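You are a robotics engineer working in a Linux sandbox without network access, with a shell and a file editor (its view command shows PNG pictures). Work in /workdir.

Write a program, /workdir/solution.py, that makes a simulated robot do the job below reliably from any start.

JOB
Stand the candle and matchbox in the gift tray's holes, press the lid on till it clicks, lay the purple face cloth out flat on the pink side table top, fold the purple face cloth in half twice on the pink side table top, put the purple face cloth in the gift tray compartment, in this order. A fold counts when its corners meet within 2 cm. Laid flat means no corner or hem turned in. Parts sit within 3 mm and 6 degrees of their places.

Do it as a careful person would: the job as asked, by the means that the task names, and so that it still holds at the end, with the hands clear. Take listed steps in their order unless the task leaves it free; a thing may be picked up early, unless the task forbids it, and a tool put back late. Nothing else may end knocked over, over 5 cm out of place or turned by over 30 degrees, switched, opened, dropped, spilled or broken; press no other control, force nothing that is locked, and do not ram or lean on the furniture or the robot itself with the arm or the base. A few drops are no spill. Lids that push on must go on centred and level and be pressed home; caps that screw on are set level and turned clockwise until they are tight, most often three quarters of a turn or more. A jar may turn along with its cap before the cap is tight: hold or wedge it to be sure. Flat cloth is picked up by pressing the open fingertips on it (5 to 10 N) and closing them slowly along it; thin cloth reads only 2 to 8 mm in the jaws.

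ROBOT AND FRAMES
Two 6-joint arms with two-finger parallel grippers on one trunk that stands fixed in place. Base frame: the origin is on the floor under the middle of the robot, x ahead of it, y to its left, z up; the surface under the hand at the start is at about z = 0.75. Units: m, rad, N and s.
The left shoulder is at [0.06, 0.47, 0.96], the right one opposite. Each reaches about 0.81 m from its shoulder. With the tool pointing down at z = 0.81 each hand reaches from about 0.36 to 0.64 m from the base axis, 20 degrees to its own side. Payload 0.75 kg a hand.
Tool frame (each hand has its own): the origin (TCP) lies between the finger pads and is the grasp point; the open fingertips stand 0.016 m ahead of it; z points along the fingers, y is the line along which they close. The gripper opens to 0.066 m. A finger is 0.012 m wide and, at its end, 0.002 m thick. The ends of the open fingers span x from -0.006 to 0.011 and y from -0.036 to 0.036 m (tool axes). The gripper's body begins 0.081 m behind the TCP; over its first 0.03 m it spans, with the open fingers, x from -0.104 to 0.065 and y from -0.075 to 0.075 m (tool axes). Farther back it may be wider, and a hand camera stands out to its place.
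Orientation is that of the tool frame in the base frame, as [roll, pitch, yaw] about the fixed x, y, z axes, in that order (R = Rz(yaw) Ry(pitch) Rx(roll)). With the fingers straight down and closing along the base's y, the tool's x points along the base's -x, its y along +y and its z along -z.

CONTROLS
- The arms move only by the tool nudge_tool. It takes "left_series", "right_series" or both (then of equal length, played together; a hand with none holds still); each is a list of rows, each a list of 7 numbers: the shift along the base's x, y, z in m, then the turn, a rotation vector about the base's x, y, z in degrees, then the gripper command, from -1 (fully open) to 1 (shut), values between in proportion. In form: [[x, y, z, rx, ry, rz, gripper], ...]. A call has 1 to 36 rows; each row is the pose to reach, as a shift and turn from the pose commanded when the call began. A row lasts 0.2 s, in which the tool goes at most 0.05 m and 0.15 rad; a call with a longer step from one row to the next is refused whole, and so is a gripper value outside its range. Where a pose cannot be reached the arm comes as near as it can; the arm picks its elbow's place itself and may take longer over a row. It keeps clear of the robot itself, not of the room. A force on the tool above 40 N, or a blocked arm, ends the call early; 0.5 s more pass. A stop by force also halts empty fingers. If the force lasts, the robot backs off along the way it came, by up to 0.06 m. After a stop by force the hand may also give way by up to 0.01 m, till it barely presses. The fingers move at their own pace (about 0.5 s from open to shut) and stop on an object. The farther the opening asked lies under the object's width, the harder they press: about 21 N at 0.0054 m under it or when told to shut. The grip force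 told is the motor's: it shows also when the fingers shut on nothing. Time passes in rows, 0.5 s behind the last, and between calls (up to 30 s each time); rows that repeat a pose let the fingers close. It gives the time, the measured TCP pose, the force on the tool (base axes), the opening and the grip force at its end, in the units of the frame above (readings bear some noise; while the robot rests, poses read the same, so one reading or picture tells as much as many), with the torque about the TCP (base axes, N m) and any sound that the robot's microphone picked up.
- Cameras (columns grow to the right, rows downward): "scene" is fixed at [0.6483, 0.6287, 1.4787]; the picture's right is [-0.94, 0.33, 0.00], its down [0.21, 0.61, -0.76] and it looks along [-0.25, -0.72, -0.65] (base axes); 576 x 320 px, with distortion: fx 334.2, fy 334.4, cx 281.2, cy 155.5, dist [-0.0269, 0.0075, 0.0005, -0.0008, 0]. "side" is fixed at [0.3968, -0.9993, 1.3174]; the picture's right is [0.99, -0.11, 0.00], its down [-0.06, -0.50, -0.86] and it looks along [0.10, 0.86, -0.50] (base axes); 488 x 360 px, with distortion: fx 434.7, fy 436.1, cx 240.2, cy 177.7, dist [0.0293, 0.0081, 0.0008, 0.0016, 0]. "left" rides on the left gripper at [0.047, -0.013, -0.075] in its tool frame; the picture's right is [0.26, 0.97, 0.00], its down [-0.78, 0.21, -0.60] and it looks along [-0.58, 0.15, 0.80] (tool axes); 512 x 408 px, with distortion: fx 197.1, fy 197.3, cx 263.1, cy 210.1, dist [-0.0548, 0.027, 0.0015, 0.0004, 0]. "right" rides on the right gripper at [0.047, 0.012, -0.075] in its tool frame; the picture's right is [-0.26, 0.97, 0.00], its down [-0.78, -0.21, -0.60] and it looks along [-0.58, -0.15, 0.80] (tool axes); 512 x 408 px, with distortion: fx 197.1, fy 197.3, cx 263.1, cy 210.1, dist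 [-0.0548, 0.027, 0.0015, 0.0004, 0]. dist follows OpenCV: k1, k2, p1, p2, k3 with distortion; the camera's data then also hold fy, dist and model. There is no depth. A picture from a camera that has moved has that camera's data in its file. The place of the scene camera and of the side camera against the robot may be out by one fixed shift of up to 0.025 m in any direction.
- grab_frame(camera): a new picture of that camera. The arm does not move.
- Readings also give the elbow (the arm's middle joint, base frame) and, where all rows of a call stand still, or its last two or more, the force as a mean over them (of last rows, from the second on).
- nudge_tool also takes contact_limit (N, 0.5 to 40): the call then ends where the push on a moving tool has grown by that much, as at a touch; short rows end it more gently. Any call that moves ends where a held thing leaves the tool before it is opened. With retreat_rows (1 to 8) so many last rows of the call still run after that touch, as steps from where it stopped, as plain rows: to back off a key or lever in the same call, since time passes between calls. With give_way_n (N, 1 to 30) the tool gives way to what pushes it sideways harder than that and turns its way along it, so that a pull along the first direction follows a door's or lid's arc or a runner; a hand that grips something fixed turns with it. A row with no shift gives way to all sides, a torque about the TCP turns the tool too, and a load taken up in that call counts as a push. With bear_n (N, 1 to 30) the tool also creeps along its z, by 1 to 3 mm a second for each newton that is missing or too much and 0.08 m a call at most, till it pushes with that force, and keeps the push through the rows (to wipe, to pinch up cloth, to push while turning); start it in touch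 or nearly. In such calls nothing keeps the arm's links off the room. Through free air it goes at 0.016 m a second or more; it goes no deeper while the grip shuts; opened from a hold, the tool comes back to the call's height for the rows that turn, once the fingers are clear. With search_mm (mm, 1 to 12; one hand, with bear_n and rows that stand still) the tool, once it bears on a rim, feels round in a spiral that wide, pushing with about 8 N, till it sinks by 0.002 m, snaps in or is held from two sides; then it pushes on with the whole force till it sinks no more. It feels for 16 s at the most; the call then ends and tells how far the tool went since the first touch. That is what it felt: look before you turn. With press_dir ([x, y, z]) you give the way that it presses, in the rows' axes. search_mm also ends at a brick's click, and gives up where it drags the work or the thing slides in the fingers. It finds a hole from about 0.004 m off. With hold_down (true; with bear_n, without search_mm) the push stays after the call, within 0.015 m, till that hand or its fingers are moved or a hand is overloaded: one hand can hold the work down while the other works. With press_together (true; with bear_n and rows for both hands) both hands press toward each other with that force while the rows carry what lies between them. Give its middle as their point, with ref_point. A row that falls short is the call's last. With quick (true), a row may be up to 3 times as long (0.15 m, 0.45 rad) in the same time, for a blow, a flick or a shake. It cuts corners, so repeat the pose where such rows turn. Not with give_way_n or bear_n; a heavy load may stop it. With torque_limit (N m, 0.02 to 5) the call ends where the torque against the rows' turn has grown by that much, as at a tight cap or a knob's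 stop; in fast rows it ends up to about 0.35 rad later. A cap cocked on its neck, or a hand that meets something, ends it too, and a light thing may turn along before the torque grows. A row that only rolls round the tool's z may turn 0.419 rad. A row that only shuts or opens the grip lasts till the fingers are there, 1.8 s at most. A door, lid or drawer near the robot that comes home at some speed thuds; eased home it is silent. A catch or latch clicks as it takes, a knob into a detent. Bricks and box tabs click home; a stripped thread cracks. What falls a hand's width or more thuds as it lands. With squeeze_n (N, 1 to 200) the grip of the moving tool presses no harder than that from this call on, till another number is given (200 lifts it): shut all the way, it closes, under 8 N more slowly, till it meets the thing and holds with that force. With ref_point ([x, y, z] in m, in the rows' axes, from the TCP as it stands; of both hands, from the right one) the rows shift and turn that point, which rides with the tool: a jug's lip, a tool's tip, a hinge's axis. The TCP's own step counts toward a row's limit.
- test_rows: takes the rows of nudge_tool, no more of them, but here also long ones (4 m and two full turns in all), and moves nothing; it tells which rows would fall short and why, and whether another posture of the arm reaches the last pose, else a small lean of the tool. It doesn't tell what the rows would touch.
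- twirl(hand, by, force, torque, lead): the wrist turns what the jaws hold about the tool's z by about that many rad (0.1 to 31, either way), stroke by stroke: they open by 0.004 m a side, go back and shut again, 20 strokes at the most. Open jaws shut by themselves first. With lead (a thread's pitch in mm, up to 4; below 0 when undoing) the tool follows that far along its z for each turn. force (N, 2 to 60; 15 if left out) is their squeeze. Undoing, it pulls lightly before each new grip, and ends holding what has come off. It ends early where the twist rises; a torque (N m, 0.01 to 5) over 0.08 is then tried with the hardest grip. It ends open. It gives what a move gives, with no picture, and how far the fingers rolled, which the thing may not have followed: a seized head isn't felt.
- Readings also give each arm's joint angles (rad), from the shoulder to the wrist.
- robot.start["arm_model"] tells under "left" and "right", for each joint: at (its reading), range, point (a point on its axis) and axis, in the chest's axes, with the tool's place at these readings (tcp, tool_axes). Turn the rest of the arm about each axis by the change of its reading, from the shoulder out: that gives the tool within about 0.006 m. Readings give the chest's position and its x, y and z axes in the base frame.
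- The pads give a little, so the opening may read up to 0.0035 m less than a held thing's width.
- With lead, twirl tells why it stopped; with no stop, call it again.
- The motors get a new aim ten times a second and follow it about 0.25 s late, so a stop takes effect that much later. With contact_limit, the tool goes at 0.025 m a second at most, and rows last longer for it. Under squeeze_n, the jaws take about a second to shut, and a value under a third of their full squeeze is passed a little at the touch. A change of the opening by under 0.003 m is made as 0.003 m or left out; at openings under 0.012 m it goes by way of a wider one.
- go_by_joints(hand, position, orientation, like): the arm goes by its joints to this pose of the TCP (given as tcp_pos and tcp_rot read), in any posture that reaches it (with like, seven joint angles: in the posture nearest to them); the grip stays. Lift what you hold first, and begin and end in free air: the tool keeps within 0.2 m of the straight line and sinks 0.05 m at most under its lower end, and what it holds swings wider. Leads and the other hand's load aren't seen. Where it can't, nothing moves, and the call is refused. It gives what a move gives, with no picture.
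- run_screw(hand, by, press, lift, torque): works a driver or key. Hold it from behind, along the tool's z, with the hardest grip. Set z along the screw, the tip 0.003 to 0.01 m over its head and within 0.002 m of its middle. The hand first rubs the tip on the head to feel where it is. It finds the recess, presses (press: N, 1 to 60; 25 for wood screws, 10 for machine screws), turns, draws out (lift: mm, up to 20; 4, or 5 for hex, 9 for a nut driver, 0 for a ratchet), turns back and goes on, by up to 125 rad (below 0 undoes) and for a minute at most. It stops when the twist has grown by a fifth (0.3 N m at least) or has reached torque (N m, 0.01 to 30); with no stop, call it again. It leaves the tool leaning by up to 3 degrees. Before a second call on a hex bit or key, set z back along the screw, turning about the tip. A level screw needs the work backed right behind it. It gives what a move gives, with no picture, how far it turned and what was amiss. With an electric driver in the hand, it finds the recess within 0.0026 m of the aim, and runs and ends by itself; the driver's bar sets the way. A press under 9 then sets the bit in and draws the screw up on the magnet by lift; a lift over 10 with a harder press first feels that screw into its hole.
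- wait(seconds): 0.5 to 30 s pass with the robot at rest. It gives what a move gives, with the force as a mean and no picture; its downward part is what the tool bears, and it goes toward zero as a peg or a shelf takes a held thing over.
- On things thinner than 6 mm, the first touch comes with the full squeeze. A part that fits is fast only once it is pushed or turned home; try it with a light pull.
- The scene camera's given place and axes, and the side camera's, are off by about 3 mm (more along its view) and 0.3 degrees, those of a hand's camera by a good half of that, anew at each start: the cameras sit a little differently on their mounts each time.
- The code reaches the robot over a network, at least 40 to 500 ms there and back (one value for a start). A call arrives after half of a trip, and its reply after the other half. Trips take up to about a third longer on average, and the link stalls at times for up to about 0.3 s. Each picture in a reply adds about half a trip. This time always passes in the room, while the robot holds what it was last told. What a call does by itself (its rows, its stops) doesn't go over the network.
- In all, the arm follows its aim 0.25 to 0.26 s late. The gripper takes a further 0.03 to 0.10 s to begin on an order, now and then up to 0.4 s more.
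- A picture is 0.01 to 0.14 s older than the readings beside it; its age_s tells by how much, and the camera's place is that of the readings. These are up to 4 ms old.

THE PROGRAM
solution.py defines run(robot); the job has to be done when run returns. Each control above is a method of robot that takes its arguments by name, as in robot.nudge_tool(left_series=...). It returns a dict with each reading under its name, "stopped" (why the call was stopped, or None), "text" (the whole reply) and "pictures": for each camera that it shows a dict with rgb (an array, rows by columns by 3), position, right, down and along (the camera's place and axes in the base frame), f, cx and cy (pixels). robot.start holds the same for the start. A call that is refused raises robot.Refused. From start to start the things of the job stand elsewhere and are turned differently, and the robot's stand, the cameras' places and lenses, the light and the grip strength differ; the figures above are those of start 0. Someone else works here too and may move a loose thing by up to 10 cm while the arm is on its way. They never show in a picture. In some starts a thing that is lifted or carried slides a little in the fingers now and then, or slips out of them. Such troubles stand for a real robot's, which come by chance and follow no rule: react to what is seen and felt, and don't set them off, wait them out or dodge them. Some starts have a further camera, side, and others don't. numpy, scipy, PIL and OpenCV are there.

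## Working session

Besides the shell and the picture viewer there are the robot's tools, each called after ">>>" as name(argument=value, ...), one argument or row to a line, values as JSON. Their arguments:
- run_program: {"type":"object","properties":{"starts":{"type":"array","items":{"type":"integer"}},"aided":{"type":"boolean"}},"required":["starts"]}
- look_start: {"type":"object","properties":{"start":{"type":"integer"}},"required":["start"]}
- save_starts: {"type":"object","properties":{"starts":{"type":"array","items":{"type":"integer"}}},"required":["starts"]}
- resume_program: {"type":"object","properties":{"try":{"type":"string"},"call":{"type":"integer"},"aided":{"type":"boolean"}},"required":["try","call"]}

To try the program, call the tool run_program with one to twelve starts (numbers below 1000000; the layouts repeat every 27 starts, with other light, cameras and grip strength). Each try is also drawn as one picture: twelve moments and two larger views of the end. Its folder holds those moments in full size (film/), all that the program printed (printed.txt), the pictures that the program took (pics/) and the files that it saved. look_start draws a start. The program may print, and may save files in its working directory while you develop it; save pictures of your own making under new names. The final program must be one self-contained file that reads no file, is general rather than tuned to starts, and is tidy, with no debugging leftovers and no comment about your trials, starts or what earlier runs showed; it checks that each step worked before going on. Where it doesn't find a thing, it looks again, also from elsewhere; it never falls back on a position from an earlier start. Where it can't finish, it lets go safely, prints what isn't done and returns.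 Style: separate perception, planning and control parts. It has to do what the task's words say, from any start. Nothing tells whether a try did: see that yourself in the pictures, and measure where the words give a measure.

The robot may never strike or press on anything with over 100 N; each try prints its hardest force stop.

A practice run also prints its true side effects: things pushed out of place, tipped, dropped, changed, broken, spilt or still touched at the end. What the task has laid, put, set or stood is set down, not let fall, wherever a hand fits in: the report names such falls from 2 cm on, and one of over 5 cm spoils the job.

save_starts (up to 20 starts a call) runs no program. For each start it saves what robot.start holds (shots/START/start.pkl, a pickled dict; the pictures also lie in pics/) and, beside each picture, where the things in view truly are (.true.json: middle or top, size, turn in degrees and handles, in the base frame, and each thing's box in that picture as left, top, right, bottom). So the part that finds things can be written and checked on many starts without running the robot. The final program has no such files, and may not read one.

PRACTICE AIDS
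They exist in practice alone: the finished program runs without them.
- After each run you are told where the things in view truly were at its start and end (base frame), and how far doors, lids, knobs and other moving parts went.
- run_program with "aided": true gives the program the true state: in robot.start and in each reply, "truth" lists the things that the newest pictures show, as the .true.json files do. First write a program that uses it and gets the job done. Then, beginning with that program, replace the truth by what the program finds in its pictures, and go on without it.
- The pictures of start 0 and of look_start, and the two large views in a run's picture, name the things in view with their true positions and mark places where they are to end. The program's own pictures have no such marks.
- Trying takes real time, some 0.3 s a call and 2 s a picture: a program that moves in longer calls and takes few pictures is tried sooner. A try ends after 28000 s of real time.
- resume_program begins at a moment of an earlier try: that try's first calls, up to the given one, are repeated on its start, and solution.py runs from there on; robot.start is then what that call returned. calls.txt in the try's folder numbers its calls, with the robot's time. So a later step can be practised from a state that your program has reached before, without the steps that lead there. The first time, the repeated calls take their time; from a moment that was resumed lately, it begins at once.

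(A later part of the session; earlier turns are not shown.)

>>> run_program(
  starts=[54,55,56,57,58,59,60,62,65,66],
  aided=true,
)

```text
start 54: the program ran to its end; ended at 1826 s after 1155 calls; force stops 0; side effects: bauble was pushed out of place; bead bag was pushed out of place; picture: runs/026_start54/film.png
truly, at the start (base frame, m): lavender tin candle middle [0.584, -0.228, 0.776], turned -41.0 degrees; teal matchbox middle [0.33, -0.478, 0.768], turned 66.0 degrees; gold tin lid middle [0.432, -0.414, 0.758], turned -152.0 degrees; purple face cloth middle [0.615, -0.498, 0.77], its own corners [[0.635, -0.425, 0.756], [0.559, -0.487, 0.753], [0.598, -0.641, 0.753], [0.712, -0.435, 0.754]], 36% lying open; pink side table top top [0.533, -0.058, 0.75], turned -90.0 degrees; gift tray compartment top [0.412, -0.141, 0.755], turned -90.0 degrees; wooden gift tray middle [0.412, -0.18, 0.762], turned -90.0 degrees; toy frog middle [0.702, 0.053, 0.814], turned -104.0 degrees; toy mouse middle [0.708, 0.104, 0.803], turned -104.0 degrees; toy duck middle [0.71, 0.138, 0.792], turned -98.0 degrees; toy crab middle [0.698, 0.176, 0.797], turned -98.0 degrees; toy owl middle [0.762, 0.051, 0.846], turned -104.0 degrees; toy pig middle [0.761, 0.099, 0.847], turned -104.0 degrees; toy lamb middle [0.698, 0.212, 0.796], turned -98.0 degrees; clear display stand middle [0.734, 0.126, 0.783], turned -90.0 degrees; pink bauble middle [0.655, 0.28, 0.785], turned -90.0 degrees
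truly, at the end (base frame, m): lavender tin candle middle [0.584, -0.228, 0.776], turned -41.0 degrees; teal matchbox middle [0.33, -0.478, 0.768], turned 66.0 degrees; gold tin lid middle [0.432, -0.414, 0.758], turned -152.0 degrees; purple face cloth middle [0.486, 0.184, 0.763], its own corners [[0.572, 0.17, 0.753], [0.58, 0.168, 0.76], [0.583, 0.166, 0.775], [0.563, 0.157, 0.778]], 27% lying open; pink side table top top [0.533, -0.058, 0.75], turned -90.0 degrees; gift tray compartment top [0.481, -0.078, 0.755], turned -144.0 degrees; toy mouse middle [0.708, 0.104, 0.803], turned -104.0 degrees; toy crab middle [0.698, 0.176, 0.797], turned -98.0 degrees; toy frog middle [0.702, 0.053, 0.814], turned -104.0 degrees; toy duck middle [0.71, 0.138, 0.792], turned -98.0 degrees; toy lamb middle [0.698, 0.212, 0.796], turned -98.0 degrees; clear display stand middle [0.734, 0.126, 0.783], turned -90.0 degrees; pink bauble middle [0.657, 0.27, 0.785], turned -90.0 degrees; toy pig middle [0.761, 0.099, 0.847], turned -104.0 degrees; toy chick middle [0.762, 0.148, 0.847], turned -104.0 degrees; toy owl middle [0.762, 0.051, 0.846], turned -104.0 degrees
truly, parts that move: clear craft case lid turns from 0 (shut) to 170 (open) degrees: -0 at the start, -0 to -0 on the way, -0 at the end; upper organiser drawer slides from 0 (shut) to 62 (open) mm: 0 at the start, 0 to 0 on the way, 0 at the end; pale pink case lid turns from 0 (shut) to 170 (open) degrees: 0 at the start, 0 to 0 on the way, 0 at the end; bright pink case lid turns from 0 (shut) to 170 (open) degrees: 0 at the start, 0 to 0 on the way, 0 at the end; pink table drawer slides from 0 (shut) to 210 (open) mm: 0 at the start, 0 to 0 on the way, 0 at the end; tweezers leaf turns from 6 (shut) to 0 (open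) degrees: -0 at the start, -0 to -0 on the way, -0 at the end; lower organiser drawer slides from 0 (shut) to 62 (open) mm: 0 at the start, 0 to 0 on the way, 0 at the end
calls 1155 real 3880

start 55: the program ran to its end; ended at 1537 s after 856 calls; force stops 0; side effects: none; picture: runs/026_start55/film.png
truly, at the start (base frame, m): lavender tin candle middle [0.589, -0.046, 0.776], turned 149.0 degrees; teal matchbox middle [0.445, -0.405, 0.768], turned -145.0 degrees; gold tin lid middle [0.367, -0.4, 0.758], turned 74.0 degrees; purple face cloth middle [0.598, -0.505, 0.77], its own corners [[0.608, -0.43, 0.754], [0.541, -0.504, 0.753], [0.6, -0.647, 0.753], [0.687, -0.429, 0.754]], 34% lying open; pink side table top top [0.533, -0.058, 0.75], turned -90.0 degrees; gift tray compartment top [0.412, -0.141, 0.755], turned -90.0 degrees; pink glass bead middle [0.444, 0.567, 0.757], turned -50.0 degrees; curled wax shaving middle [0.415, 0.586, 0.751], turned 45.0 degrees; curled wax shaving middle [0.405, 0.567, 0.751], turned 0.0 degrees; curled wax shaving middle [0.419, 0.566, 0.751], turned 38.0 degrees; curled wax shaving middle [0.413, 0.597, 0.751], turned 50.0 degrees; curled wax shaving middle [0.388, 0.568, 0.751], turned 105.0 degrees; curled wax shaving middle [0.377, 0.579, 0.751], turned -2.0 degrees; curled wax shaving middle [0.379, 0.568, 0.751], turned 81.0 degrees; green resin bow middle [0.444, 0.593, 0.752], turned -110.0 degrees; curled wax shaving middle [0.41, 0.611, 0.751], turned 33.0 degrees
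truly, at the end (base frame, m): lavender tin candle middle [0.597, -0.047, 0.776], turned 145.0 degrees; teal matchbox middle [0.445, -0.405, 0.768], turned -145.0 degrees; gold tin lid middle [0.367, -0.4, 0.758], turned 74.0 degrees; purple face cloth middle [0.398, -0.113, 0.768], its own corners [[0.465, -0.178, 0.759], [0.467, -0.184, 0.771], [0.463, -0.171, 0.779], [0.467, -0.164, 0.758]], 27% lying open; pink side table top top [0.533, -0.058, 0.75], turned -90.0 degrees; gift tray compartment top [0.396, -0.131, 0.755], turned -85.0 degrees; wooden gift tray middle [0.4, -0.169, 0.762], turned -85.0 degrees; small film bag middle [0.493, 0.506, 0.752]; pink table drawer middle [0.427, 0.387, 0.675], slid to 0.0 (shut 0.0, open 0.21); steel tweezers middle [0.318, 0.592, 0.754], turned 1.0 degrees; snow globe middle [0.669, 0.475, 0.894], turned -90.0 degrees; toy frog middle [0.702, 0.053, 0.814], turned -104.0 degrees; tweezers leaf middle [0.305, 0.601, 0.755], turned to -0.0 degrees (shut 6.0, open 0.0); white thread spool middle [0.646, 0.402, 0.778], turned -90.0 degrees; boxed eraser middle [0.656, 0.356, 0.782], turned -94.0 degrees; clear craft case lid middle [0.681, 0.341, 0.82], turned to -0.0 degrees (shut 0.0, open 170.0)
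truly, parts that move: pink table drawer slides from 0 (shut) to 210 (open) mm: 0 at the start, 0 to 0 on the way, 0 at the end; tweezers leaf turns from 6 (shut) to 0 (open) degrees: -0 at the start, -0 to -0 on the way, -0 at the end; clear craft case lid turns from 0 (shut) to 170 (open) degrees: -0 at the start, -0 to -0 on the way, -0 at the end; upper organiser drawer slides from 0 (shut) to 62 (open) mm: 0 at the start, 0 to 0 on the way, 0 at the end; bright pink case lid turns from 0 (shut) to 170 (open) degrees: 0 at the start, 0 to 0 on the way, 0 at the end; pale pink case lid turns from 0 (shut) to 170 (open) degrees: 0 at the start, 0 to 0 on the way, 0 at the end; lower organiser drawer slides from 0 (shut) to 62 (open) mm: 0 at the start, 0 to 0 on the way, 0 at the end
calls 856 real 2661

start 56: the program ran to its end; ended at 1810 s after 980 calls; force stops 0; side effects: none; picture: runs/026_start56/film.png
truly, at the start (base frame, m): lavender tin candle middle [0.577, -0.106, 0.776], turned 156.0 degrees; teal matchbox middle [0.417, -0.405, 0.768], turned 165.0 degrees; gold tin lid middle [0.588, -0.258, 0.758], turned 160.0 degrees; purple face cloth middle [0.511, -0.474, 0.771], its own corners [[0.517, -0.407, 0.753], [0.452, -0.481, 0.753], [0.551, -0.613, 0.753], [0.572, -0.386, 0.754]], 33% lying open; pink side table top top [0.533, -0.058, 0.75], turned -90.0 degrees; gift tray compartment top [0.412, -0.141, 0.755], turned -90.0 degrees; wooden gift tray middle [0.412, -0.18, 0.762], turned -90.0 degrees; toy frog middle [0.702, 0.053, 0.814], turned -104.0 degrees; toy mouse middle [0.708, 0.104, 0.803], turned -104.0 degrees; toy duck middle [0.71, 0.138, 0.792], turned -98.0 degrees; toy crab middle [0.698,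 0.176, 0.797], turned -98.0 degrees; toy owl middle [0.762, 0.051, 0.846], turned -104.0 degrees; toy lamb middle [0.698, 0.212, 0.796], turned -98.0 degrees; toy pig middle [0.761, 0.099, 0.847], turned -104.0 degrees; clear display stand middle [0.734, 0.126, 0.783], turned -90.0 degrees; pink bauble middle [0.655, 0.28, 0.785], turned -90.0 degrees
truly, at the end (base frame, m): lavender tin candle middle [0.577, -0.106, 0.776], turned 156.0 degrees; teal matchbox middle [0.417, -0.405, 0.768], turned 165.0 degrees; gold tin lid middle [0.588, -0.258, 0.758], turned 160.0 degrees; purple face cloth middle [0.407, -0.12, 0.768], its own corners [[0.469, -0.187, 0.762], [0.466, -0.194, 0.766], [0.468, -0.183, 0.778], [0.465, -0.18, 0.758]], 26% lying open; pink side table top top [0.533, -0.058, 0.75], turned -90.0 degrees; gift tray compartment top [0.416, -0.137, 0.755], turned -91.0 degrees; wooden gift tray middle [0.415, -0.176, 0.762], turned -91.0 degrees; small film bag middle [0.493, 0.506, 0.752]; pink table drawer middle [0.427, 0.387, 0.675], slid to 0.0 (shut 0.0, open 0.21); steel tweezers middle [0.318, 0.592, 0.754], turned 1.0 degrees; snow globe middle [0.669, 0.475, 0.894], turned -90.0 degrees; toy frog middle [0.702, 0.053, 0.814], turned -104.0 degrees; tweezers leaf middle [0.305, 0.601, 0.755], turned to -0.0 degrees (shut 6.0, open 0.0); white thread spool middle [0.646, 0.402, 0.778], turned -90.0 degrees; boxed eraser middle [0.656, 0.356, 0.782], turned -94.0 degrees; clear craft case lid middle [0.681, 0.341, 0.82], turned to -0.0 degrees (shut 0.0, open 170.0)
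truly, parts that move: pink table drawer slides from 0 (shut) to 210 (open) mm: 0 at the start, 0 to 0 on the way, 0 at the end; tweezers leaf turns from 6 (shut) to 0 (open) degrees: -0 at the start, -0 to -0 on the way, -0 at the end; clear craft case lid turns from 0 (shut) to 170 (open) degrees: -0 at the start, -0 to -0 on the way, -0 at the end; upper organiser drawer slides from 0 (shut) to 62 (open) mm: 0 at the start, 0 to 0 on the way, 0 at the end; bright pink case lid turns from 0 (shut) to 170 (open) degrees: 0 at the start, 0 to 0 on the way, 0 at the end; pale pink case lid turns from 0 (shut) to 170 (open) degrees: 0 at the start, 0 to 0 on the way, 0 at the end; lower organiser drawer slides from 0 (shut) to 62 (open) mm: 0 at the start, 0 to 0 on the way, 0 at the end
calls 980 real 3210

start 57: the program ran to its end; ended at 1111 s after 601 calls; force stops 0; side effects: pen tipped; pen tipped; bead bag on the floor; face cloth on the floor; bead bag was pushed out of place; picture: runs/026_start57/film.png
truly, at the start (base frame, m): lavender tin candle middle [0.609, -0.122, 0.776], turned 155.0 degrees; teal matchbox middle [0.446, -0.404, 0.768], turned 56.0 degrees; gold tin lid middle [0.616, -0.286, 0.758], turned 146.0 degrees; purple face cloth middle [0.622, -0.488, 0.771], its own corners [[0.595, -0.413, 0.756], [0.572, -0.511, 0.753], [0.69, -0.614, 0.753], [0.663, -0.389, 0.754]], 33% lying open; pink side table top top [0.533, -0.058, 0.75], turned -90.0 degrees; gift tray compartment top [0.412, -0.141, 0.755], turned -90.0 degrees; wooden gift tray middle [0.412, -0.18, 0.762], turned -90.0 degrees; toy frog middle [0.702, 0.053, 0.814], turned -104.0 degrees; toy mouse middle [0.708, 0.104, 0.803], turned -104.0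 degrees; toy crab middle [0.698, 0.176, 0.797], turned -98.0 degrees; toy duck middle [0.71, 0.138, 0.792], turned -98.0 degrees; toy owl middle [0.762, 0.051, 0.846], turned -104.0 degrees; toy lamb middle [0.698, 0.212, 0.796], turned -98.0 degrees; toy pig middle [0.761, 0.099, 0.847], turned -104.0 degrees; pink bauble middle [0.655, 0.28, 0.785], turned -90.0 degrees; clear display stand middle [0.734, 0.126, 0.783], turned -90.0 degrees
truly, at the end (base frame, m): lavender tin candle middle [0.609, -0.122, 0.776], turned 155.0 degrees; teal matchbox middle [0.446, -0.404, 0.768], turned 56.0 degrees; gold tin lid middle [0.616, -0.286, 0.758], turned 146.0 degrees; purple face cloth middle [0.388, -0.032, 0.016], its own corners [[0.326, 0.0, 0.004], [0.406, -0.149, 0.003], [0.49, -0.122, 0.007], [0.35, -0.006, 0.003]], 37% lying open; pink side table top top [0.533, -0.058, 0.75], turned -90.0 degrees; gift tray compartment top [0.463, -0.059, 0.755], turned -114.0 degrees; wooden gift tray middle [0.447, -0.095, 0.762], turned -114.0 degrees; pink bauble middle [0.641, 0.295, 0.785], turned -91.0 degrees; bright pink case lid middle [0.706, 0.319, 0.847], turned to 0.0 degrees (shut 0.0, open 170.0); clear craft case lid middle [0.671, 0.365, 0.82], turned to -0.0 degrees (shut 0.0, open 170.0); snow globe middle [0.665, 0.499, 0.894], turned -91.0 degrees; bright pink case middle [0.718, 0.319, 0.846], turned -92.0 degrees; clear craft case middle [0.685, 0.365, 0.82], turned -92.0 degrees; boxed eraser middle [0.646, 0.381, 0.782], turned -95.0 degrees; pale pink case lid middle [0.709, 0.405, 0.842], turned to 0.0 degrees (shut 0.0, open 170.0); toy lamb middle [0.698, 0.212, 0.796], turned -98.0 degrees
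truly, parts that move: pink table drawer slides from 0 (shut) to 210 (open) mm: 0 at the start, 0 to 0 on the way, 0 at the end; tweezers leaf turns from 6 (shut) to 0 (open) degrees: -0 at the start, -0 to -0 on the way, -0 at the end; clear craft case lid turns from 0 (shut) to 170 (open) degrees: -0 at the start, -0 to -0 on the way, -0 at the end; upper organiser drawer slides from 0 (shut) to 62 (open) mm: 0 at the start, 0 to 0 on the way, 0 at the end; bright pink case lid turns from 0 (shut) to 170 (open) degrees: 0 at the start, 0 to 0 on the way, 0 at the end; pale pink case lid turns from 0 (shut) to 170 (open) degrees: 0 at the start, 0 to 0 on the way, 0 at the end; lower organiser drawer slides from 0 (shut) to 62 (open) mm: 0 at the start, 0 to 0 on the way, 0 at the end
<run_path>.Unfinished: the cloth was not found
calls 601 real 2537

start 58: the program ran to its end; ended at 1594 s after 1006 calls; force stops 0; side effects: none; picture: runs/026_start58/film.png
truly, at the start (base frame, m): lavender tin candle middle [0.646, -0.11, 0.776], turned 77.0 degrees; teal matchbox middle [0.366, -0.434, 0.768], turned -150.0 degrees; gold tin lid middle [0.599, -0.24, 0.758], turned -166.0 degrees; purple face cloth middle [0.55, -0.515, 0.772], its own corners [[0.561, -0.436, 0.757], [0.497, -0.514, 0.753], [0.554, -0.656, 0.753], [0.638, -0.444, 0.755]], 33% lying open; pink side table top top [0.533, -0.058, 0.75], turned -90.0 degrees; gift tray compartment top [0.412, -0.141, 0.755], turned -90.0 degrees; wooden gift tray middle [0.412, -0.18, 0.762], turned -90.0 degrees; toy frog middle [0.702, 0.053, 0.814], turned -104.0 degrees; toy mouse middle [0.708, 0.104, 0.803], turned -104.0 degrees; toy duck middle [0.71, 0.138, 0.792],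 turned -98.0 degrees; toy crab middle [0.698, 0.176, 0.797], turned -98.0 degrees; toy owl middle [0.762, 0.051, 0.846], turned -104.0 degrees; toy lamb middle [0.698, 0.212, 0.796], turned -98.0 degrees; toy pig middle [0.761, 0.099, 0.847], turned -104.0 degrees; clear display stand middle [0.734, 0.126, 0.783], turned -90.0 degrees; pink bauble middle [0.655, 0.28, 0.785], turned -90.0 degrees
truly, at the end (base frame, m): lavender tin candle middle [0.646, -0.11, 0.776], turned 77.0 degrees; teal matchbox middle [0.366, -0.434, 0.768], turned -150.0 degrees; gold tin lid middle [0.599, -0.24, 0.758], turned -166.0 degrees; purple face cloth middle [0.407, -0.131, 0.767], its own corners [[0.474, -0.189, 0.761], [0.469, -0.185, 0.783], [0.475, -0.198, 0.773], [0.475, -0.195, 0.767]], 26% lying open; pink side table top top [0.533, -0.058, 0.75], turned -90.0 degrees; gift tray compartment top [0.412, -0.141, 0.755], turned -90.0 degrees; wooden gift tray middle [0.412, -0.18, 0.762], turned -90.0 degrees; small film bag middle [0.493, 0.506, 0.752]; steel tweezers middle [0.318, 0.592, 0.754], turned 1.0 degrees; snow globe middle [0.669, 0.475, 0.894], turned -90.0 degrees; tweezers leaf middle [0.305, 0.601, 0.755], turned to -0.0 degrees (shut 6.0, open 0.0); toy frog middle [0.702, 0.053, 0.814], turned -104.0 degrees; white thread spool middle [0.646, 0.402, 0.778], turned -90.0 degrees; boxed eraser middle [0.656, 0.356, 0.782], turned -94.0 degrees; clear craft case lid middle [0.681, 0.341, 0.82], turned to -0.0 degrees (shut 0.0, open 170.0); pink bauble middle [0.655, 0.28, 0.785], turned -90.0 degrees
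truly, parts that move: clear craft case lid turns from 0 (shut) to 170 (open) degrees: -0 at the start, -0 to -0 on the way, -0 at the end; bright pink case lid turns from 0 (shut) to 170 (open) degrees: 0 at the start, 0 to 0 on the way, 0 at the end; pale pink case lid turns from 0 (shut) to 170 (open) degrees: 0 at the start, 0 to 0 on the way, 0 at the end; upper organiser drawer slides from 0 (shut) to 62 (open) mm: 0 at the start, 0 to 0 on the way, 0 at the end; lower organiser drawer slides from 0 (shut) to 62 (open) mm: 0 at the start, 0 to 0 on the way, 0 at the end; pink table drawer slides from 0 (shut) to 210 (open) mm: 0 at the start, 0 to 0 on the way, 0 at the end; tweezers leaf turns from 6 (shut) to 0 (open) degrees: -0 at the start, -0 to -0 on the way, -0 at the end
calls 1006 real 3022

start 59: the program ran to its end; ended at 1176 s after 738 calls; force stops 0; side effects: none; picture: runs/026_start59/film.png
truly, at the start (base frame, m): lavender tin candle middle [0.611, -0.149, 0.776], turned -18.0 degrees; teal matchbox middle [0.462, -0.452, 0.768], turned -38.0 degrees; gold tin lid middle [0.596, -0.263, 0.758], turned -99.0 degrees; purple face cloth middle [0.589, -0.503, 0.773], its own corners [[0.588, -0.426, 0.753], [0.544, -0.511, 0.753], [0.623, -0.64, 0.753], [0.658, -0.42, 0.754]], 32% lying open; pink side table top top [0.533, -0.058, 0.75], turned -90.0 degrees; gift tray compartment top [0.412, -0.141, 0.755], turned -90.0 degrees; wooden gift tray middle [0.412, -0.18, 0.762], turned -90.0 degrees; toy frog middle [0.702, 0.053, 0.814], turned -104.0 degrees; toy mouse middle [0.708, 0.104, 0.803], turned -104.0 degrees; toy crab middle [0.698, 0.176, 0.797], turned -98.0 degrees; toy duck middle [0.71, 0.138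, 0.792], turned -98.0 degrees; toy owl middle [0.762, 0.051, 0.846], turned -104.0 degrees; toy lamb middle [0.698, 0.212, 0.796], turned -98.0 degrees; toy pig middle [0.761, 0.099, 0.847], turned -104.0 degrees; clear display stand middle [0.734, 0.126, 0.783], turned -90.0 degrees; pink bauble middle [0.655, 0.28, 0.785], turned -90.0 degrees
truly, at the end (base frame, m): lavender tin candle middle [0.611, -0.149, 0.776], turned -18.0 degrees; teal matchbox middle [0.462, -0.452, 0.768], turned -38.0 degrees; gold tin lid middle [0.596, -0.263, 0.758], turned -99.0 degrees; purple face cloth middle [0.41, -0.131, 0.767], its own corners [[0.475, -0.199, 0.762], [0.47, -0.204, 0.771], [0.472, -0.191, 0.778], [0.473, -0.19, 0.758]], 27% lying open; pink side table top top [0.533, -0.058, 0.75], turned -90.0 degrees; gift tray compartment top [0.412, -0.141, 0.755], turned -90.0 degrees; wooden gift tray middle [0.412, -0.18, 0.762], turned -90.0 degrees; small film bag middle [0.494, 0.506, 0.752]; steel tweezers middle [0.318, 0.592, 0.754], turned 1.0 degrees; snow globe middle [0.67, 0.475, 0.894], turned -90.0 degrees; tweezers leaf middle [0.305, 0.6, 0.755], turned to -0.0 degrees (shut 6.0, open 0.0); white thread spool middle [0.647, 0.402, 0.778], turned -90.0 degrees; toy frog middle [0.702, 0.053, 0.814], turned -104.0 degrees; boxed eraser middle [0.656, 0.356, 0.782], turned -94.0 degrees; clear craft case lid middle [0.681, 0.341, 0.82], turned to -0.0 degrees (shut 0.0, open 170.0); pink bauble middle [0.655, 0.28, 0.785], turned -90.0 degrees
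truly, parts that move: tweezers leaf turns from 6 (shut) to 0 (open) degrees: -0 at the start, -0 to -0 on the way, -0 at the end; clear craft case lid turns from 0 (shut) to 170 (open) degrees: -0 at the start, -0 to -0 on the way, -0 at the end; upper organiser drawer slides from 0 (shut) to 62 (open) mm: 0 at the start, 0 to 0 on the way, 0 at the end; bright pink case lid turns from 0 (shut) to 170 (open) degrees: 0 at the start, 0 to 0 on the way, 0 at the end; pale pink case lid turns from 0 (shut) to 170 (open) degrees: 0 at the start, 0 to 0 on the way, 0 at the end; pink table drawer slides from 0 (shut) to 210 (open) mm: 0 at the start, 0 to 0 on the way, 0 at the end; lower organiser drawer slides from 0 (shut) to 62 (open) mm: 0 at the start, 0 to 0 on the way, 0 at the end
calls 738 real 2142

start 60: the program ran to its end; ended at 1247 s after 779 calls; force stops 0; side effects: none; picture: runs/026_start60/film.png
truly, at the start (base frame, m): lavender tin candle middle [0.633, -0.135, 0.776], turned -25.0 degrees; teal matchbox middle [0.393, -0.534, 0.768], turned -17.0 degrees; gold tin lid middle [0.614, -0.313, 0.758], turned -158.0 degrees; purple face cloth middle [0.603, -0.441, 0.771], its own corners [[0.589, -0.372, 0.756], [0.551, -0.466, 0.753], [0.669, -0.578, 0.753], [0.626, -0.353, 0.753]], 35% lying open; pink side table top top [0.533, -0.058, 0.75], turned -90.0 degrees; gift tray compartment top [0.412, -0.141, 0.755], turned -90.0 degrees; wooden gift tray middle [0.412, -0.18, 0.762], turned -90.0 degrees; toy frog middle [0.702, 0.053, 0.814], turned -104.0 degrees
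truly, at the end (base frame, m): lavender tin candle middle [0.633, -0.135, 0.776], turned -25.0 degrees; teal matchbox middle [0.393, -0.534, 0.768], turned -17.0 degrees; gold tin lid middle [0.614, -0.313, 0.758], turned -158.0 degrees; purple face cloth middle [0.415, -0.132, 0.769], its own corners [[0.455, -0.212, 0.758], [0.468, -0.217, 0.765], [0.472, -0.203, 0.773], [0.459, -0.198, 0.758]], 27% lying open; pink side table top top [0.533, -0.058, 0.75], turned -90.0 degrees; gift tray compartment top [0.412, -0.141, 0.755], turned -90.0 degrees; wooden gift tray middle [0.412, -0.18, 0.762], turned -90.0 degrees; small film bag middle [0.493, 0.506, 0.752]; pink table drawer middle [0.427, 0.387, 0.675], slid to 0.0 (shut 0.0, open 0.21); steel tweezers middle [0.318, 0.592, 0.754], turned 1.0 degrees; snow globe middle [0.669, 0.475, 0.894], turned -90.0 degrees; tweezers leaf middle [0.305, 0.601, 0.755], turned to -0.0 degrees (shut 6.0, open 0.0); white thread spool middle [0.646, 0.402, 0.778], turned -90.0 degrees; boxed eraser middle [0.656, 0.356, 0.782], turned -94.0 degrees; clear craft case lid middle [0.681, 0.341, 0.82], turned to -0.0 degrees (shut 0.0, open 170.0); pink bauble middle [0.655, 0.28, 0.785], turned -90.0 degrees
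truly, parts that move: pink table drawer slides from 0 (shut) to 210 (open) mm: 0 at the start, 0 to 0 on the way, 0 at the end; tweezers leaf turns from 6 (shut) to 0 (open) degrees: -0 at the start, -0 to -0 on the way, -0 at the end; clear craft case lid turns from 0 (shut) to 170 (open) degrees: -0 at the start, -0 to -0 on the way, -0 at the end; upper organiser drawer slides from 0 (shut) to 62 (open) mm: 0 at the start, 0 to 0 on the way, 0 at the end; bright pink case lid turns from 0 (shut) to 170 (open) degrees: 0 at the start, 0 to 0 on the way, 0 at the end; pale pink case lid turns from 0 (shut) to 170 (open) degrees: 0 at the start, 0 to 0 on the way, 0 at the end; lower organiser drawer slides from 0 (shut) to 62 (open) mm: 0 at the start, 0 to 0 on the way, 0 at the end
calls 779 real 2220

start 62: the program ran to its end; ended at 1268 s after 789 calls; force stops 1, the hardest at 40 N; side effects: none; picture: runs/026_start62/film.png
truly, at the start (base frame, m): lavender tin candle middle [0.396, -0.38, 0.776], turned -14.0 degrees; teal matchbox middle [0.302, -0.418, 0.768], turned 175.0 degrees; gold tin lid middle [0.561, -0.233, 0.758], turned -83.0 degrees; purple face cloth middle [0.542, -0.493, 0.773], its own corners [[0.547, -0.416, 0.753], [0.497, -0.501, 0.753], [0.57, -0.63, 0.753], [0.622, -0.419, 0.755]], 32% lying open; pink side table top top [0.483, -0.058, 0.75], turned -90.0 degrees; gift tray compartment top [0.362, -0.141, 0.755], turned -90.0 degrees; wooden gift tray middle [0.362, -0.18, 0.762], turned -90.0 degrees; toy frog middle [0.652, 0.053, 0.814], turned -104.0 degrees; toy mouse middle [0.658, 0.104, 0.803], turned -104.0 degrees; toy duck middle [0.66, 0.138, 0.792], turned -98.0 degrees; toy crab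 middle [0.648, 0.176, 0.797], turned -98.0 degrees; toy owl middle [0.712, 0.051, 0.846], turned -104.0 degrees
truly, at the end (base frame, m): lavender tin candle middle [0.396, -0.38, 0.776], turned -14.0 degrees; teal matchbox middle [0.302, -0.418, 0.768], turned 175.0 degrees; gold tin lid middle [0.561, -0.233, 0.758], turned -83.0 degrees; purple face cloth middle [0.371, -0.109, 0.772], its own corners [[0.421, -0.199, 0.769], [0.407, -0.036, 0.768], [0.421, -0.191, 0.758], [0.422, -0.205, 0.758]], 29% lying open; pink side table top top [0.483, -0.058, 0.75], turned -90.0 degrees; gift tray compartment top [0.362, -0.141, 0.755], turned -90.0 degrees; small film bag middle [0.443, 0.506, 0.752]; pink glass bead middle [0.394, 0.567, 0.757], turned -50.0 degrees; snow globe middle [0.619, 0.475, 0.894], turned -90.0 degrees; steel tweezers middle [0.268, 0.592, 0.754], turned 1.0 degrees; white thread spool middle [0.596, 0.402, 0.778], turned -90.0 degrees; boxed eraser middle [0.606, 0.356, 0.782], turned -94.0 degrees; clear craft case lid middle [0.631, 0.341, 0.82], turned to -0.0 degrees (shut 0.0, open 170.0); wooden gift tray middle [0.362, -0.18, 0.762], turned -90.0 degrees; pink bauble middle [0.605, 0.28, 0.785], turned -90.0 degrees; teal mini stamp middle [0.613, 0.399, 0.782], turned -90.0 degrees
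truly, parts that move: clear craft case lid turns from 0 (shut) to 170 (open) degrees: -0 at the start, -0 to -0 on the way, -0 at the end; upper organiser drawer slides from 0 (shut) to 62 (open) mm: 0 at the start, 0 to 0 on the way, 0 at the end; pale pink case lid turns from 0 (shut) to 170 (open) degrees: 0 at the start, 0 to 0 on the way, 0 at the end; bright pink case lid turns from 0 (shut) to 170 (open) degrees: 0 at the start, 0 to 0 on the way, 0 at the end; pink table drawer slides from 0 (shut) to 210 (open) mm: 0 at the start, 0 to 0 on the way, 0 at the end; tweezers leaf turns from 6 (shut) to 0 (open) degrees: -0 at the start, -0 to -0 on the way, -0 at the end; lower organiser drawer slides from 0 (shut) to 62 (open) mm: 0 at the start, 0 to 0 on the way, 0 at the end
calls 789 real 2308

start 65: the program ran to its end; ended at 1527 s after 873 calls; force stops 0; side effects: none; picture: runs/026_start65/film.png
truly, at the start (base frame, m): lavender tin candle middle [0.619, -0.122, 0.776], turned 81.0 degrees; teal matchbox middle [0.317, -0.469, 0.768], turned -46.0 degrees; gold tin lid middle [0.604, -0.251, 0.758], turned -112.0 degrees; purple face cloth middle [0.502, -0.498, 0.771], its own corners [[0.516, -0.424, 0.755], [0.446, -0.495, 0.753], [0.494, -0.639, 0.753], [0.592, -0.428, 0.754]], 34% lying open; pink side table top top [0.483, -0.058, 0.75], turned -90.0 degrees; gift tray compartment top [0.362, -0.141, 0.755], turned -90.0 degrees; wooden gift tray middle [0.362, -0.18, 0.762], turned -90.0 degrees; toy frog middle [0.652, 0.053, 0.814], turned -104.0 degrees; toy mouse middle [0.658, 0.104, 0.803], turned -104.0 degrees; toy duck middle [0.66, 0.138, 0.792], turned -98.0 degrees; toy crab middle [0.648,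 0.176, 0.797], turned -98.0 degrees; toy owl middle [0.712, 0.051, 0.846], turned -104.0 degrees
truly, at the end (base frame, m): lavender tin candle middle [0.619, -0.122, 0.776], turned 81.0 degrees; teal matchbox middle [0.317, -0.469, 0.768], turned -46.0 degrees; gold tin lid middle [0.604, -0.251, 0.758], turned -112.0 degrees; purple face cloth middle [0.45, 0.14, 0.758], its own corners [[0.498, 0.015, 0.773], [0.521, 0.239, 0.775], [0.53, 0.262, 0.757], [0.512, 0.019, 0.758]], 48% lying open; pink side table top top [0.483, -0.058, 0.75], turned -90.0 degrees; gift tray compartment top [0.362, -0.141, 0.755], turned -90.0 degrees; wooden gift tray middle [0.362, -0.18, 0.762], turned -90.0 degrees; toy crab middle [0.648, 0.176, 0.797], turned -98.0 degrees; toy frog middle [0.652, 0.053, 0.814], turned -104.0 degrees; bright pink case lid middle [0.668, 0.296, 0.847], turned to 0.0 degrees (shut 0.0, open 170.0); toy mouse middle [0.658, 0.104, 0.803], turned -104.0 degrees; toy chick middle [0.712, 0.148, 0.847], turned -104.0 degrees; toy lamb middle [0.648, 0.212, 0.796], turned -98.0 degrees; toy bear middle [0.711, 0.199, 0.848], turned -104.0 degrees; toy pig middle [0.711, 0.099, 0.847], turned -104.0 degrees; pink bauble middle [0.605, 0.28, 0.785], turned -90.0 degrees
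truly, parts that move: clear craft case lid turns from 0 (shut) to 170 (open) degrees: -0 at the start, -0 to -0 on the way, -0 at the end; upper organiser drawer slides from 0 (shut) to 62 (open) mm: 0 at the start, 0 to 0 on the way, 0 at the end; pale pink case lid turns from 0 (shut) to 170 (open) degrees: 0 at the start, 0 to 0 on the way, 0 at the end; bright pink case lid turns from 0 (shut) to 170 (open) degrees: 0 at the start, 0 to 0 on the way, 0 at the end; lower organiser drawer slides from 0 (shut) to 62 (open) mm: 0 at the start, 0 to 0 on the way, 0 at the end; pink table drawer slides from 0 (shut) to 210 (open) mm: 0 at the start, 0 to 0 on the way, 0 at the end; tweezers leaf turns from 6 (shut) to 0 (open) degrees: -0 at the start, -0 to -0 on the way, -0 at the end
calls 873 real 2892

start 66: the program ran to its end; ended at 1320 s after 732 calls; force stops 2, the hardest at 40 N; side effects: toy stand tipped; toy bear tipped; toy chick tipped; toy pig tipped; toy owl tipped; toy frog tipped; picture: runs/026_start66/film.png
truly, at the start (base frame, m): lavender tin candle middle [0.64, -0.086, 0.776], turned -71.0 degrees; teal matchbox middle [0.347, -0.428, 0.768], turned -59.0 degrees; gold tin lid middle [0.588, -0.286, 0.758], turned -105.0 degrees; purple face cloth middle [0.577, -0.506, 0.771], its own corners [[0.577, -0.429, 0.753], [0.525, -0.514, 0.753], [0.613, -0.644, 0.753], [0.648, -0.421, 0.754]], 34% lying open; pink side table top top [0.533, -0.058, 0.75], turned -90.0 degrees; gift tray compartment top [0.412, -0.141, 0.755], turned -90.0 degrees; curled wax shaving middle [0.413, 0.597, 0.751], turned 50.0 degrees; curled wax shaving middle [0.415, 0.586, 0.751], turned 45.0 degrees; pink glass bead middle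 [0.444, 0.567, 0.757], turned -50.0 degrees; curled wax shaving middle [0.421, 0.58, 0.751], turned 47.0 degrees; curled wax shaving middle [0.41, 0.611, 0.751], turned 33.0 degrees; curled wax shaving middle [0.405, 0.567, 0.751], turned 0.0 degrees; curled wax shaving middle [0.388, 0.568, 0.751], turned 105.0 degrees; curled wax shaving middle [0.377, 0.579, 0.751], turned -2.0 degrees; curled wax shaving middle [0.402, 0.618, 0.751], turned 21.0 degrees; curled wax shaving middle [0.379, 0.568, 0.751], turned 81.0 degrees
truly, at the end (base frame, m): lavender tin candle middle [0.64, -0.086, 0.776], turned -71.0 degrees; teal matchbox middle [0.347, -0.428, 0.768], turned -59.0 degrees; gold tin lid middle [0.588, -0.286, 0.758], turned -105.0 degrees; purple face cloth middle [0.312, 0.526, 0.755], its own corners [[0.248, 0.501, 0.721], [0.391, 0.619, 0.753], [0.301, 0.439, 0.78], [0.24, 0.45, 0.672]], 31% lying open; pink side table top top [0.533, -0.058, 0.75], turned -90.0 degrees; gift tray compartment top [0.477, -0.055, 0.755], turned -119.0 degrees; wooden gift tray middle [0.458, -0.089, 0.762], turned -119.0 degrees; small film bag middle [0.276, 0.505, 0.778]; steel tweezers middle [0.318, 0.598, 0.754], turned 13.0 degrees; tweezers leaf middle [0.303, 0.604, 0.755], turned to -0.0 degrees (shut 6.0, open 0.0); candle tin middle [0.332, 0.647, 0.763], turned -88.0 degrees; candle tin middle [0.259, 0.638, 0.763], turned -90.0 degrees; green resin bow middle [0.445, 0.635, 0.752], turned 157.0 degrees; purple glass bead middle [0.465, 0.615, 0.755], turned -169.0 degrees; candle tin middle [0.338, 0.704, 0.763], turned -92.0 degrees; green glass bead middle [0.461, 0.627, 0.756], turned -172.0 degrees
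truly, parts that move: pink table drawer slides from 0 (shut) to 210 (open) mm: 0 at the start, 0 to 0 on the way, 0 at the end; tweezers leaf turns from 6 (shut) to 0 (open) degrees: -0 at the start, -0 to -0 on the way, -0 at the end; clear craft case lid turns from 0 (shut) to 170 (open) degrees: -0 at the start, -0 to -0 on the way, -0 at the end; upper organiser drawer slides from 0 (shut) to 62 (open) mm: 0 at the start, 0 to 0 on the way, 0 at the end; bright pink case lid turns from 0 (shut) to 170 (open) degrees: 0 at the start, 0 to 0 on the way, 0 at the end; pale pink case lid turns from 0 (shut) to 170 (open) degrees: 0 at the start, 0 to 0 on the way, 0 at the end; lower organiser drawer slides from 0 (shut) to 62 (open) mm: 0 at the start, 0 to 0 on the way, 0 at the end
<run_path>.Unfinished: the cloth is out of reach
calls 732 real 3282
```

```bash
cd /workdir; ls; ls dev dev/src runs | head -150; wc -l dev/src/*
```

```text
dev
pics
runs
shots
solution.py
start0
dev:
ba.pkl
big.py
build.py
cal.pkl
clib.py
e1.py
e10.py
e11.py
e12.py
e13.py
e14.py
e15.py
e2.py
e3.py
e4.py
e5.py
e6.py
e7.py
e8.py
e9.py
ev.py
explib.py
fake.py
geo0.py
harness.py
layouts.png
lib.py
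m.png
m2.png
mont.py
parts.pkl
plib.py
pr.sh
rr.sh
show.py
snaps.py
src
src_024
src_025
st.sh
summ.py
summ2.py
t1.py
t10.py
t11.py
t12.py
t13.py
t14.py
t15.py
t16.py
t17.py
t18.py
t19.py
t2.py
t20.py
t21.py
t22.py
t23.py
t24.py
t25.py
t26.py
t27.py
t28.py
t29.py
t3.py
t30.py
t31.py
t32.py
t33.py
t34.py
t35.py
t36.py
t37.py
t38.py
t39.py
t4.py
t5.py
t6.py
t7.py
t8.py
t9.py
wlib.py
xlib.py
ylib.py

dev/src:
10_base.py
20_view.py
22_parts.py
24_cloth.py
30_control.py
40_start.py
42_part_plan.py
44_cloth_plan.py
50_run.py

runs:
003_start0
004_start0
004_start2
004_start8
005_start1
005_start22
005_start8
006_start3
006_start4
006_start5
007_start0
007_start1
007_start2
007_start3
007_start4
007_start5
008_start2
008_start5
009_start2
009_start7
010_start2
010_start7
010_start9
011_start12
011_start2
011_start7
011_start9
012_start12
013_start12
014_start12
015_start0
015_start1
015_start2
015_start3
015_start4
015_start8
016_start4
017_start0
017_start13
017_start15
017_start17
017_start21
017_start22
017_start24
017_start25
017_start5
017_start6
017_start8
017_start9
018_start0
019_start0
020_start0
  213 dev/src/10_base.py
  465 dev/src/20_view.py
  186 dev/src/22_parts.py
  130 dev/src/24_cloth.py
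  183 dev/src/30_control.py
   29 dev/src/40_start.py
  238 dev/src/42_part_plan.py
  451 dev/src/44_cloth_plan.py
   27 dev/src/50_run.py
 1922 total
```

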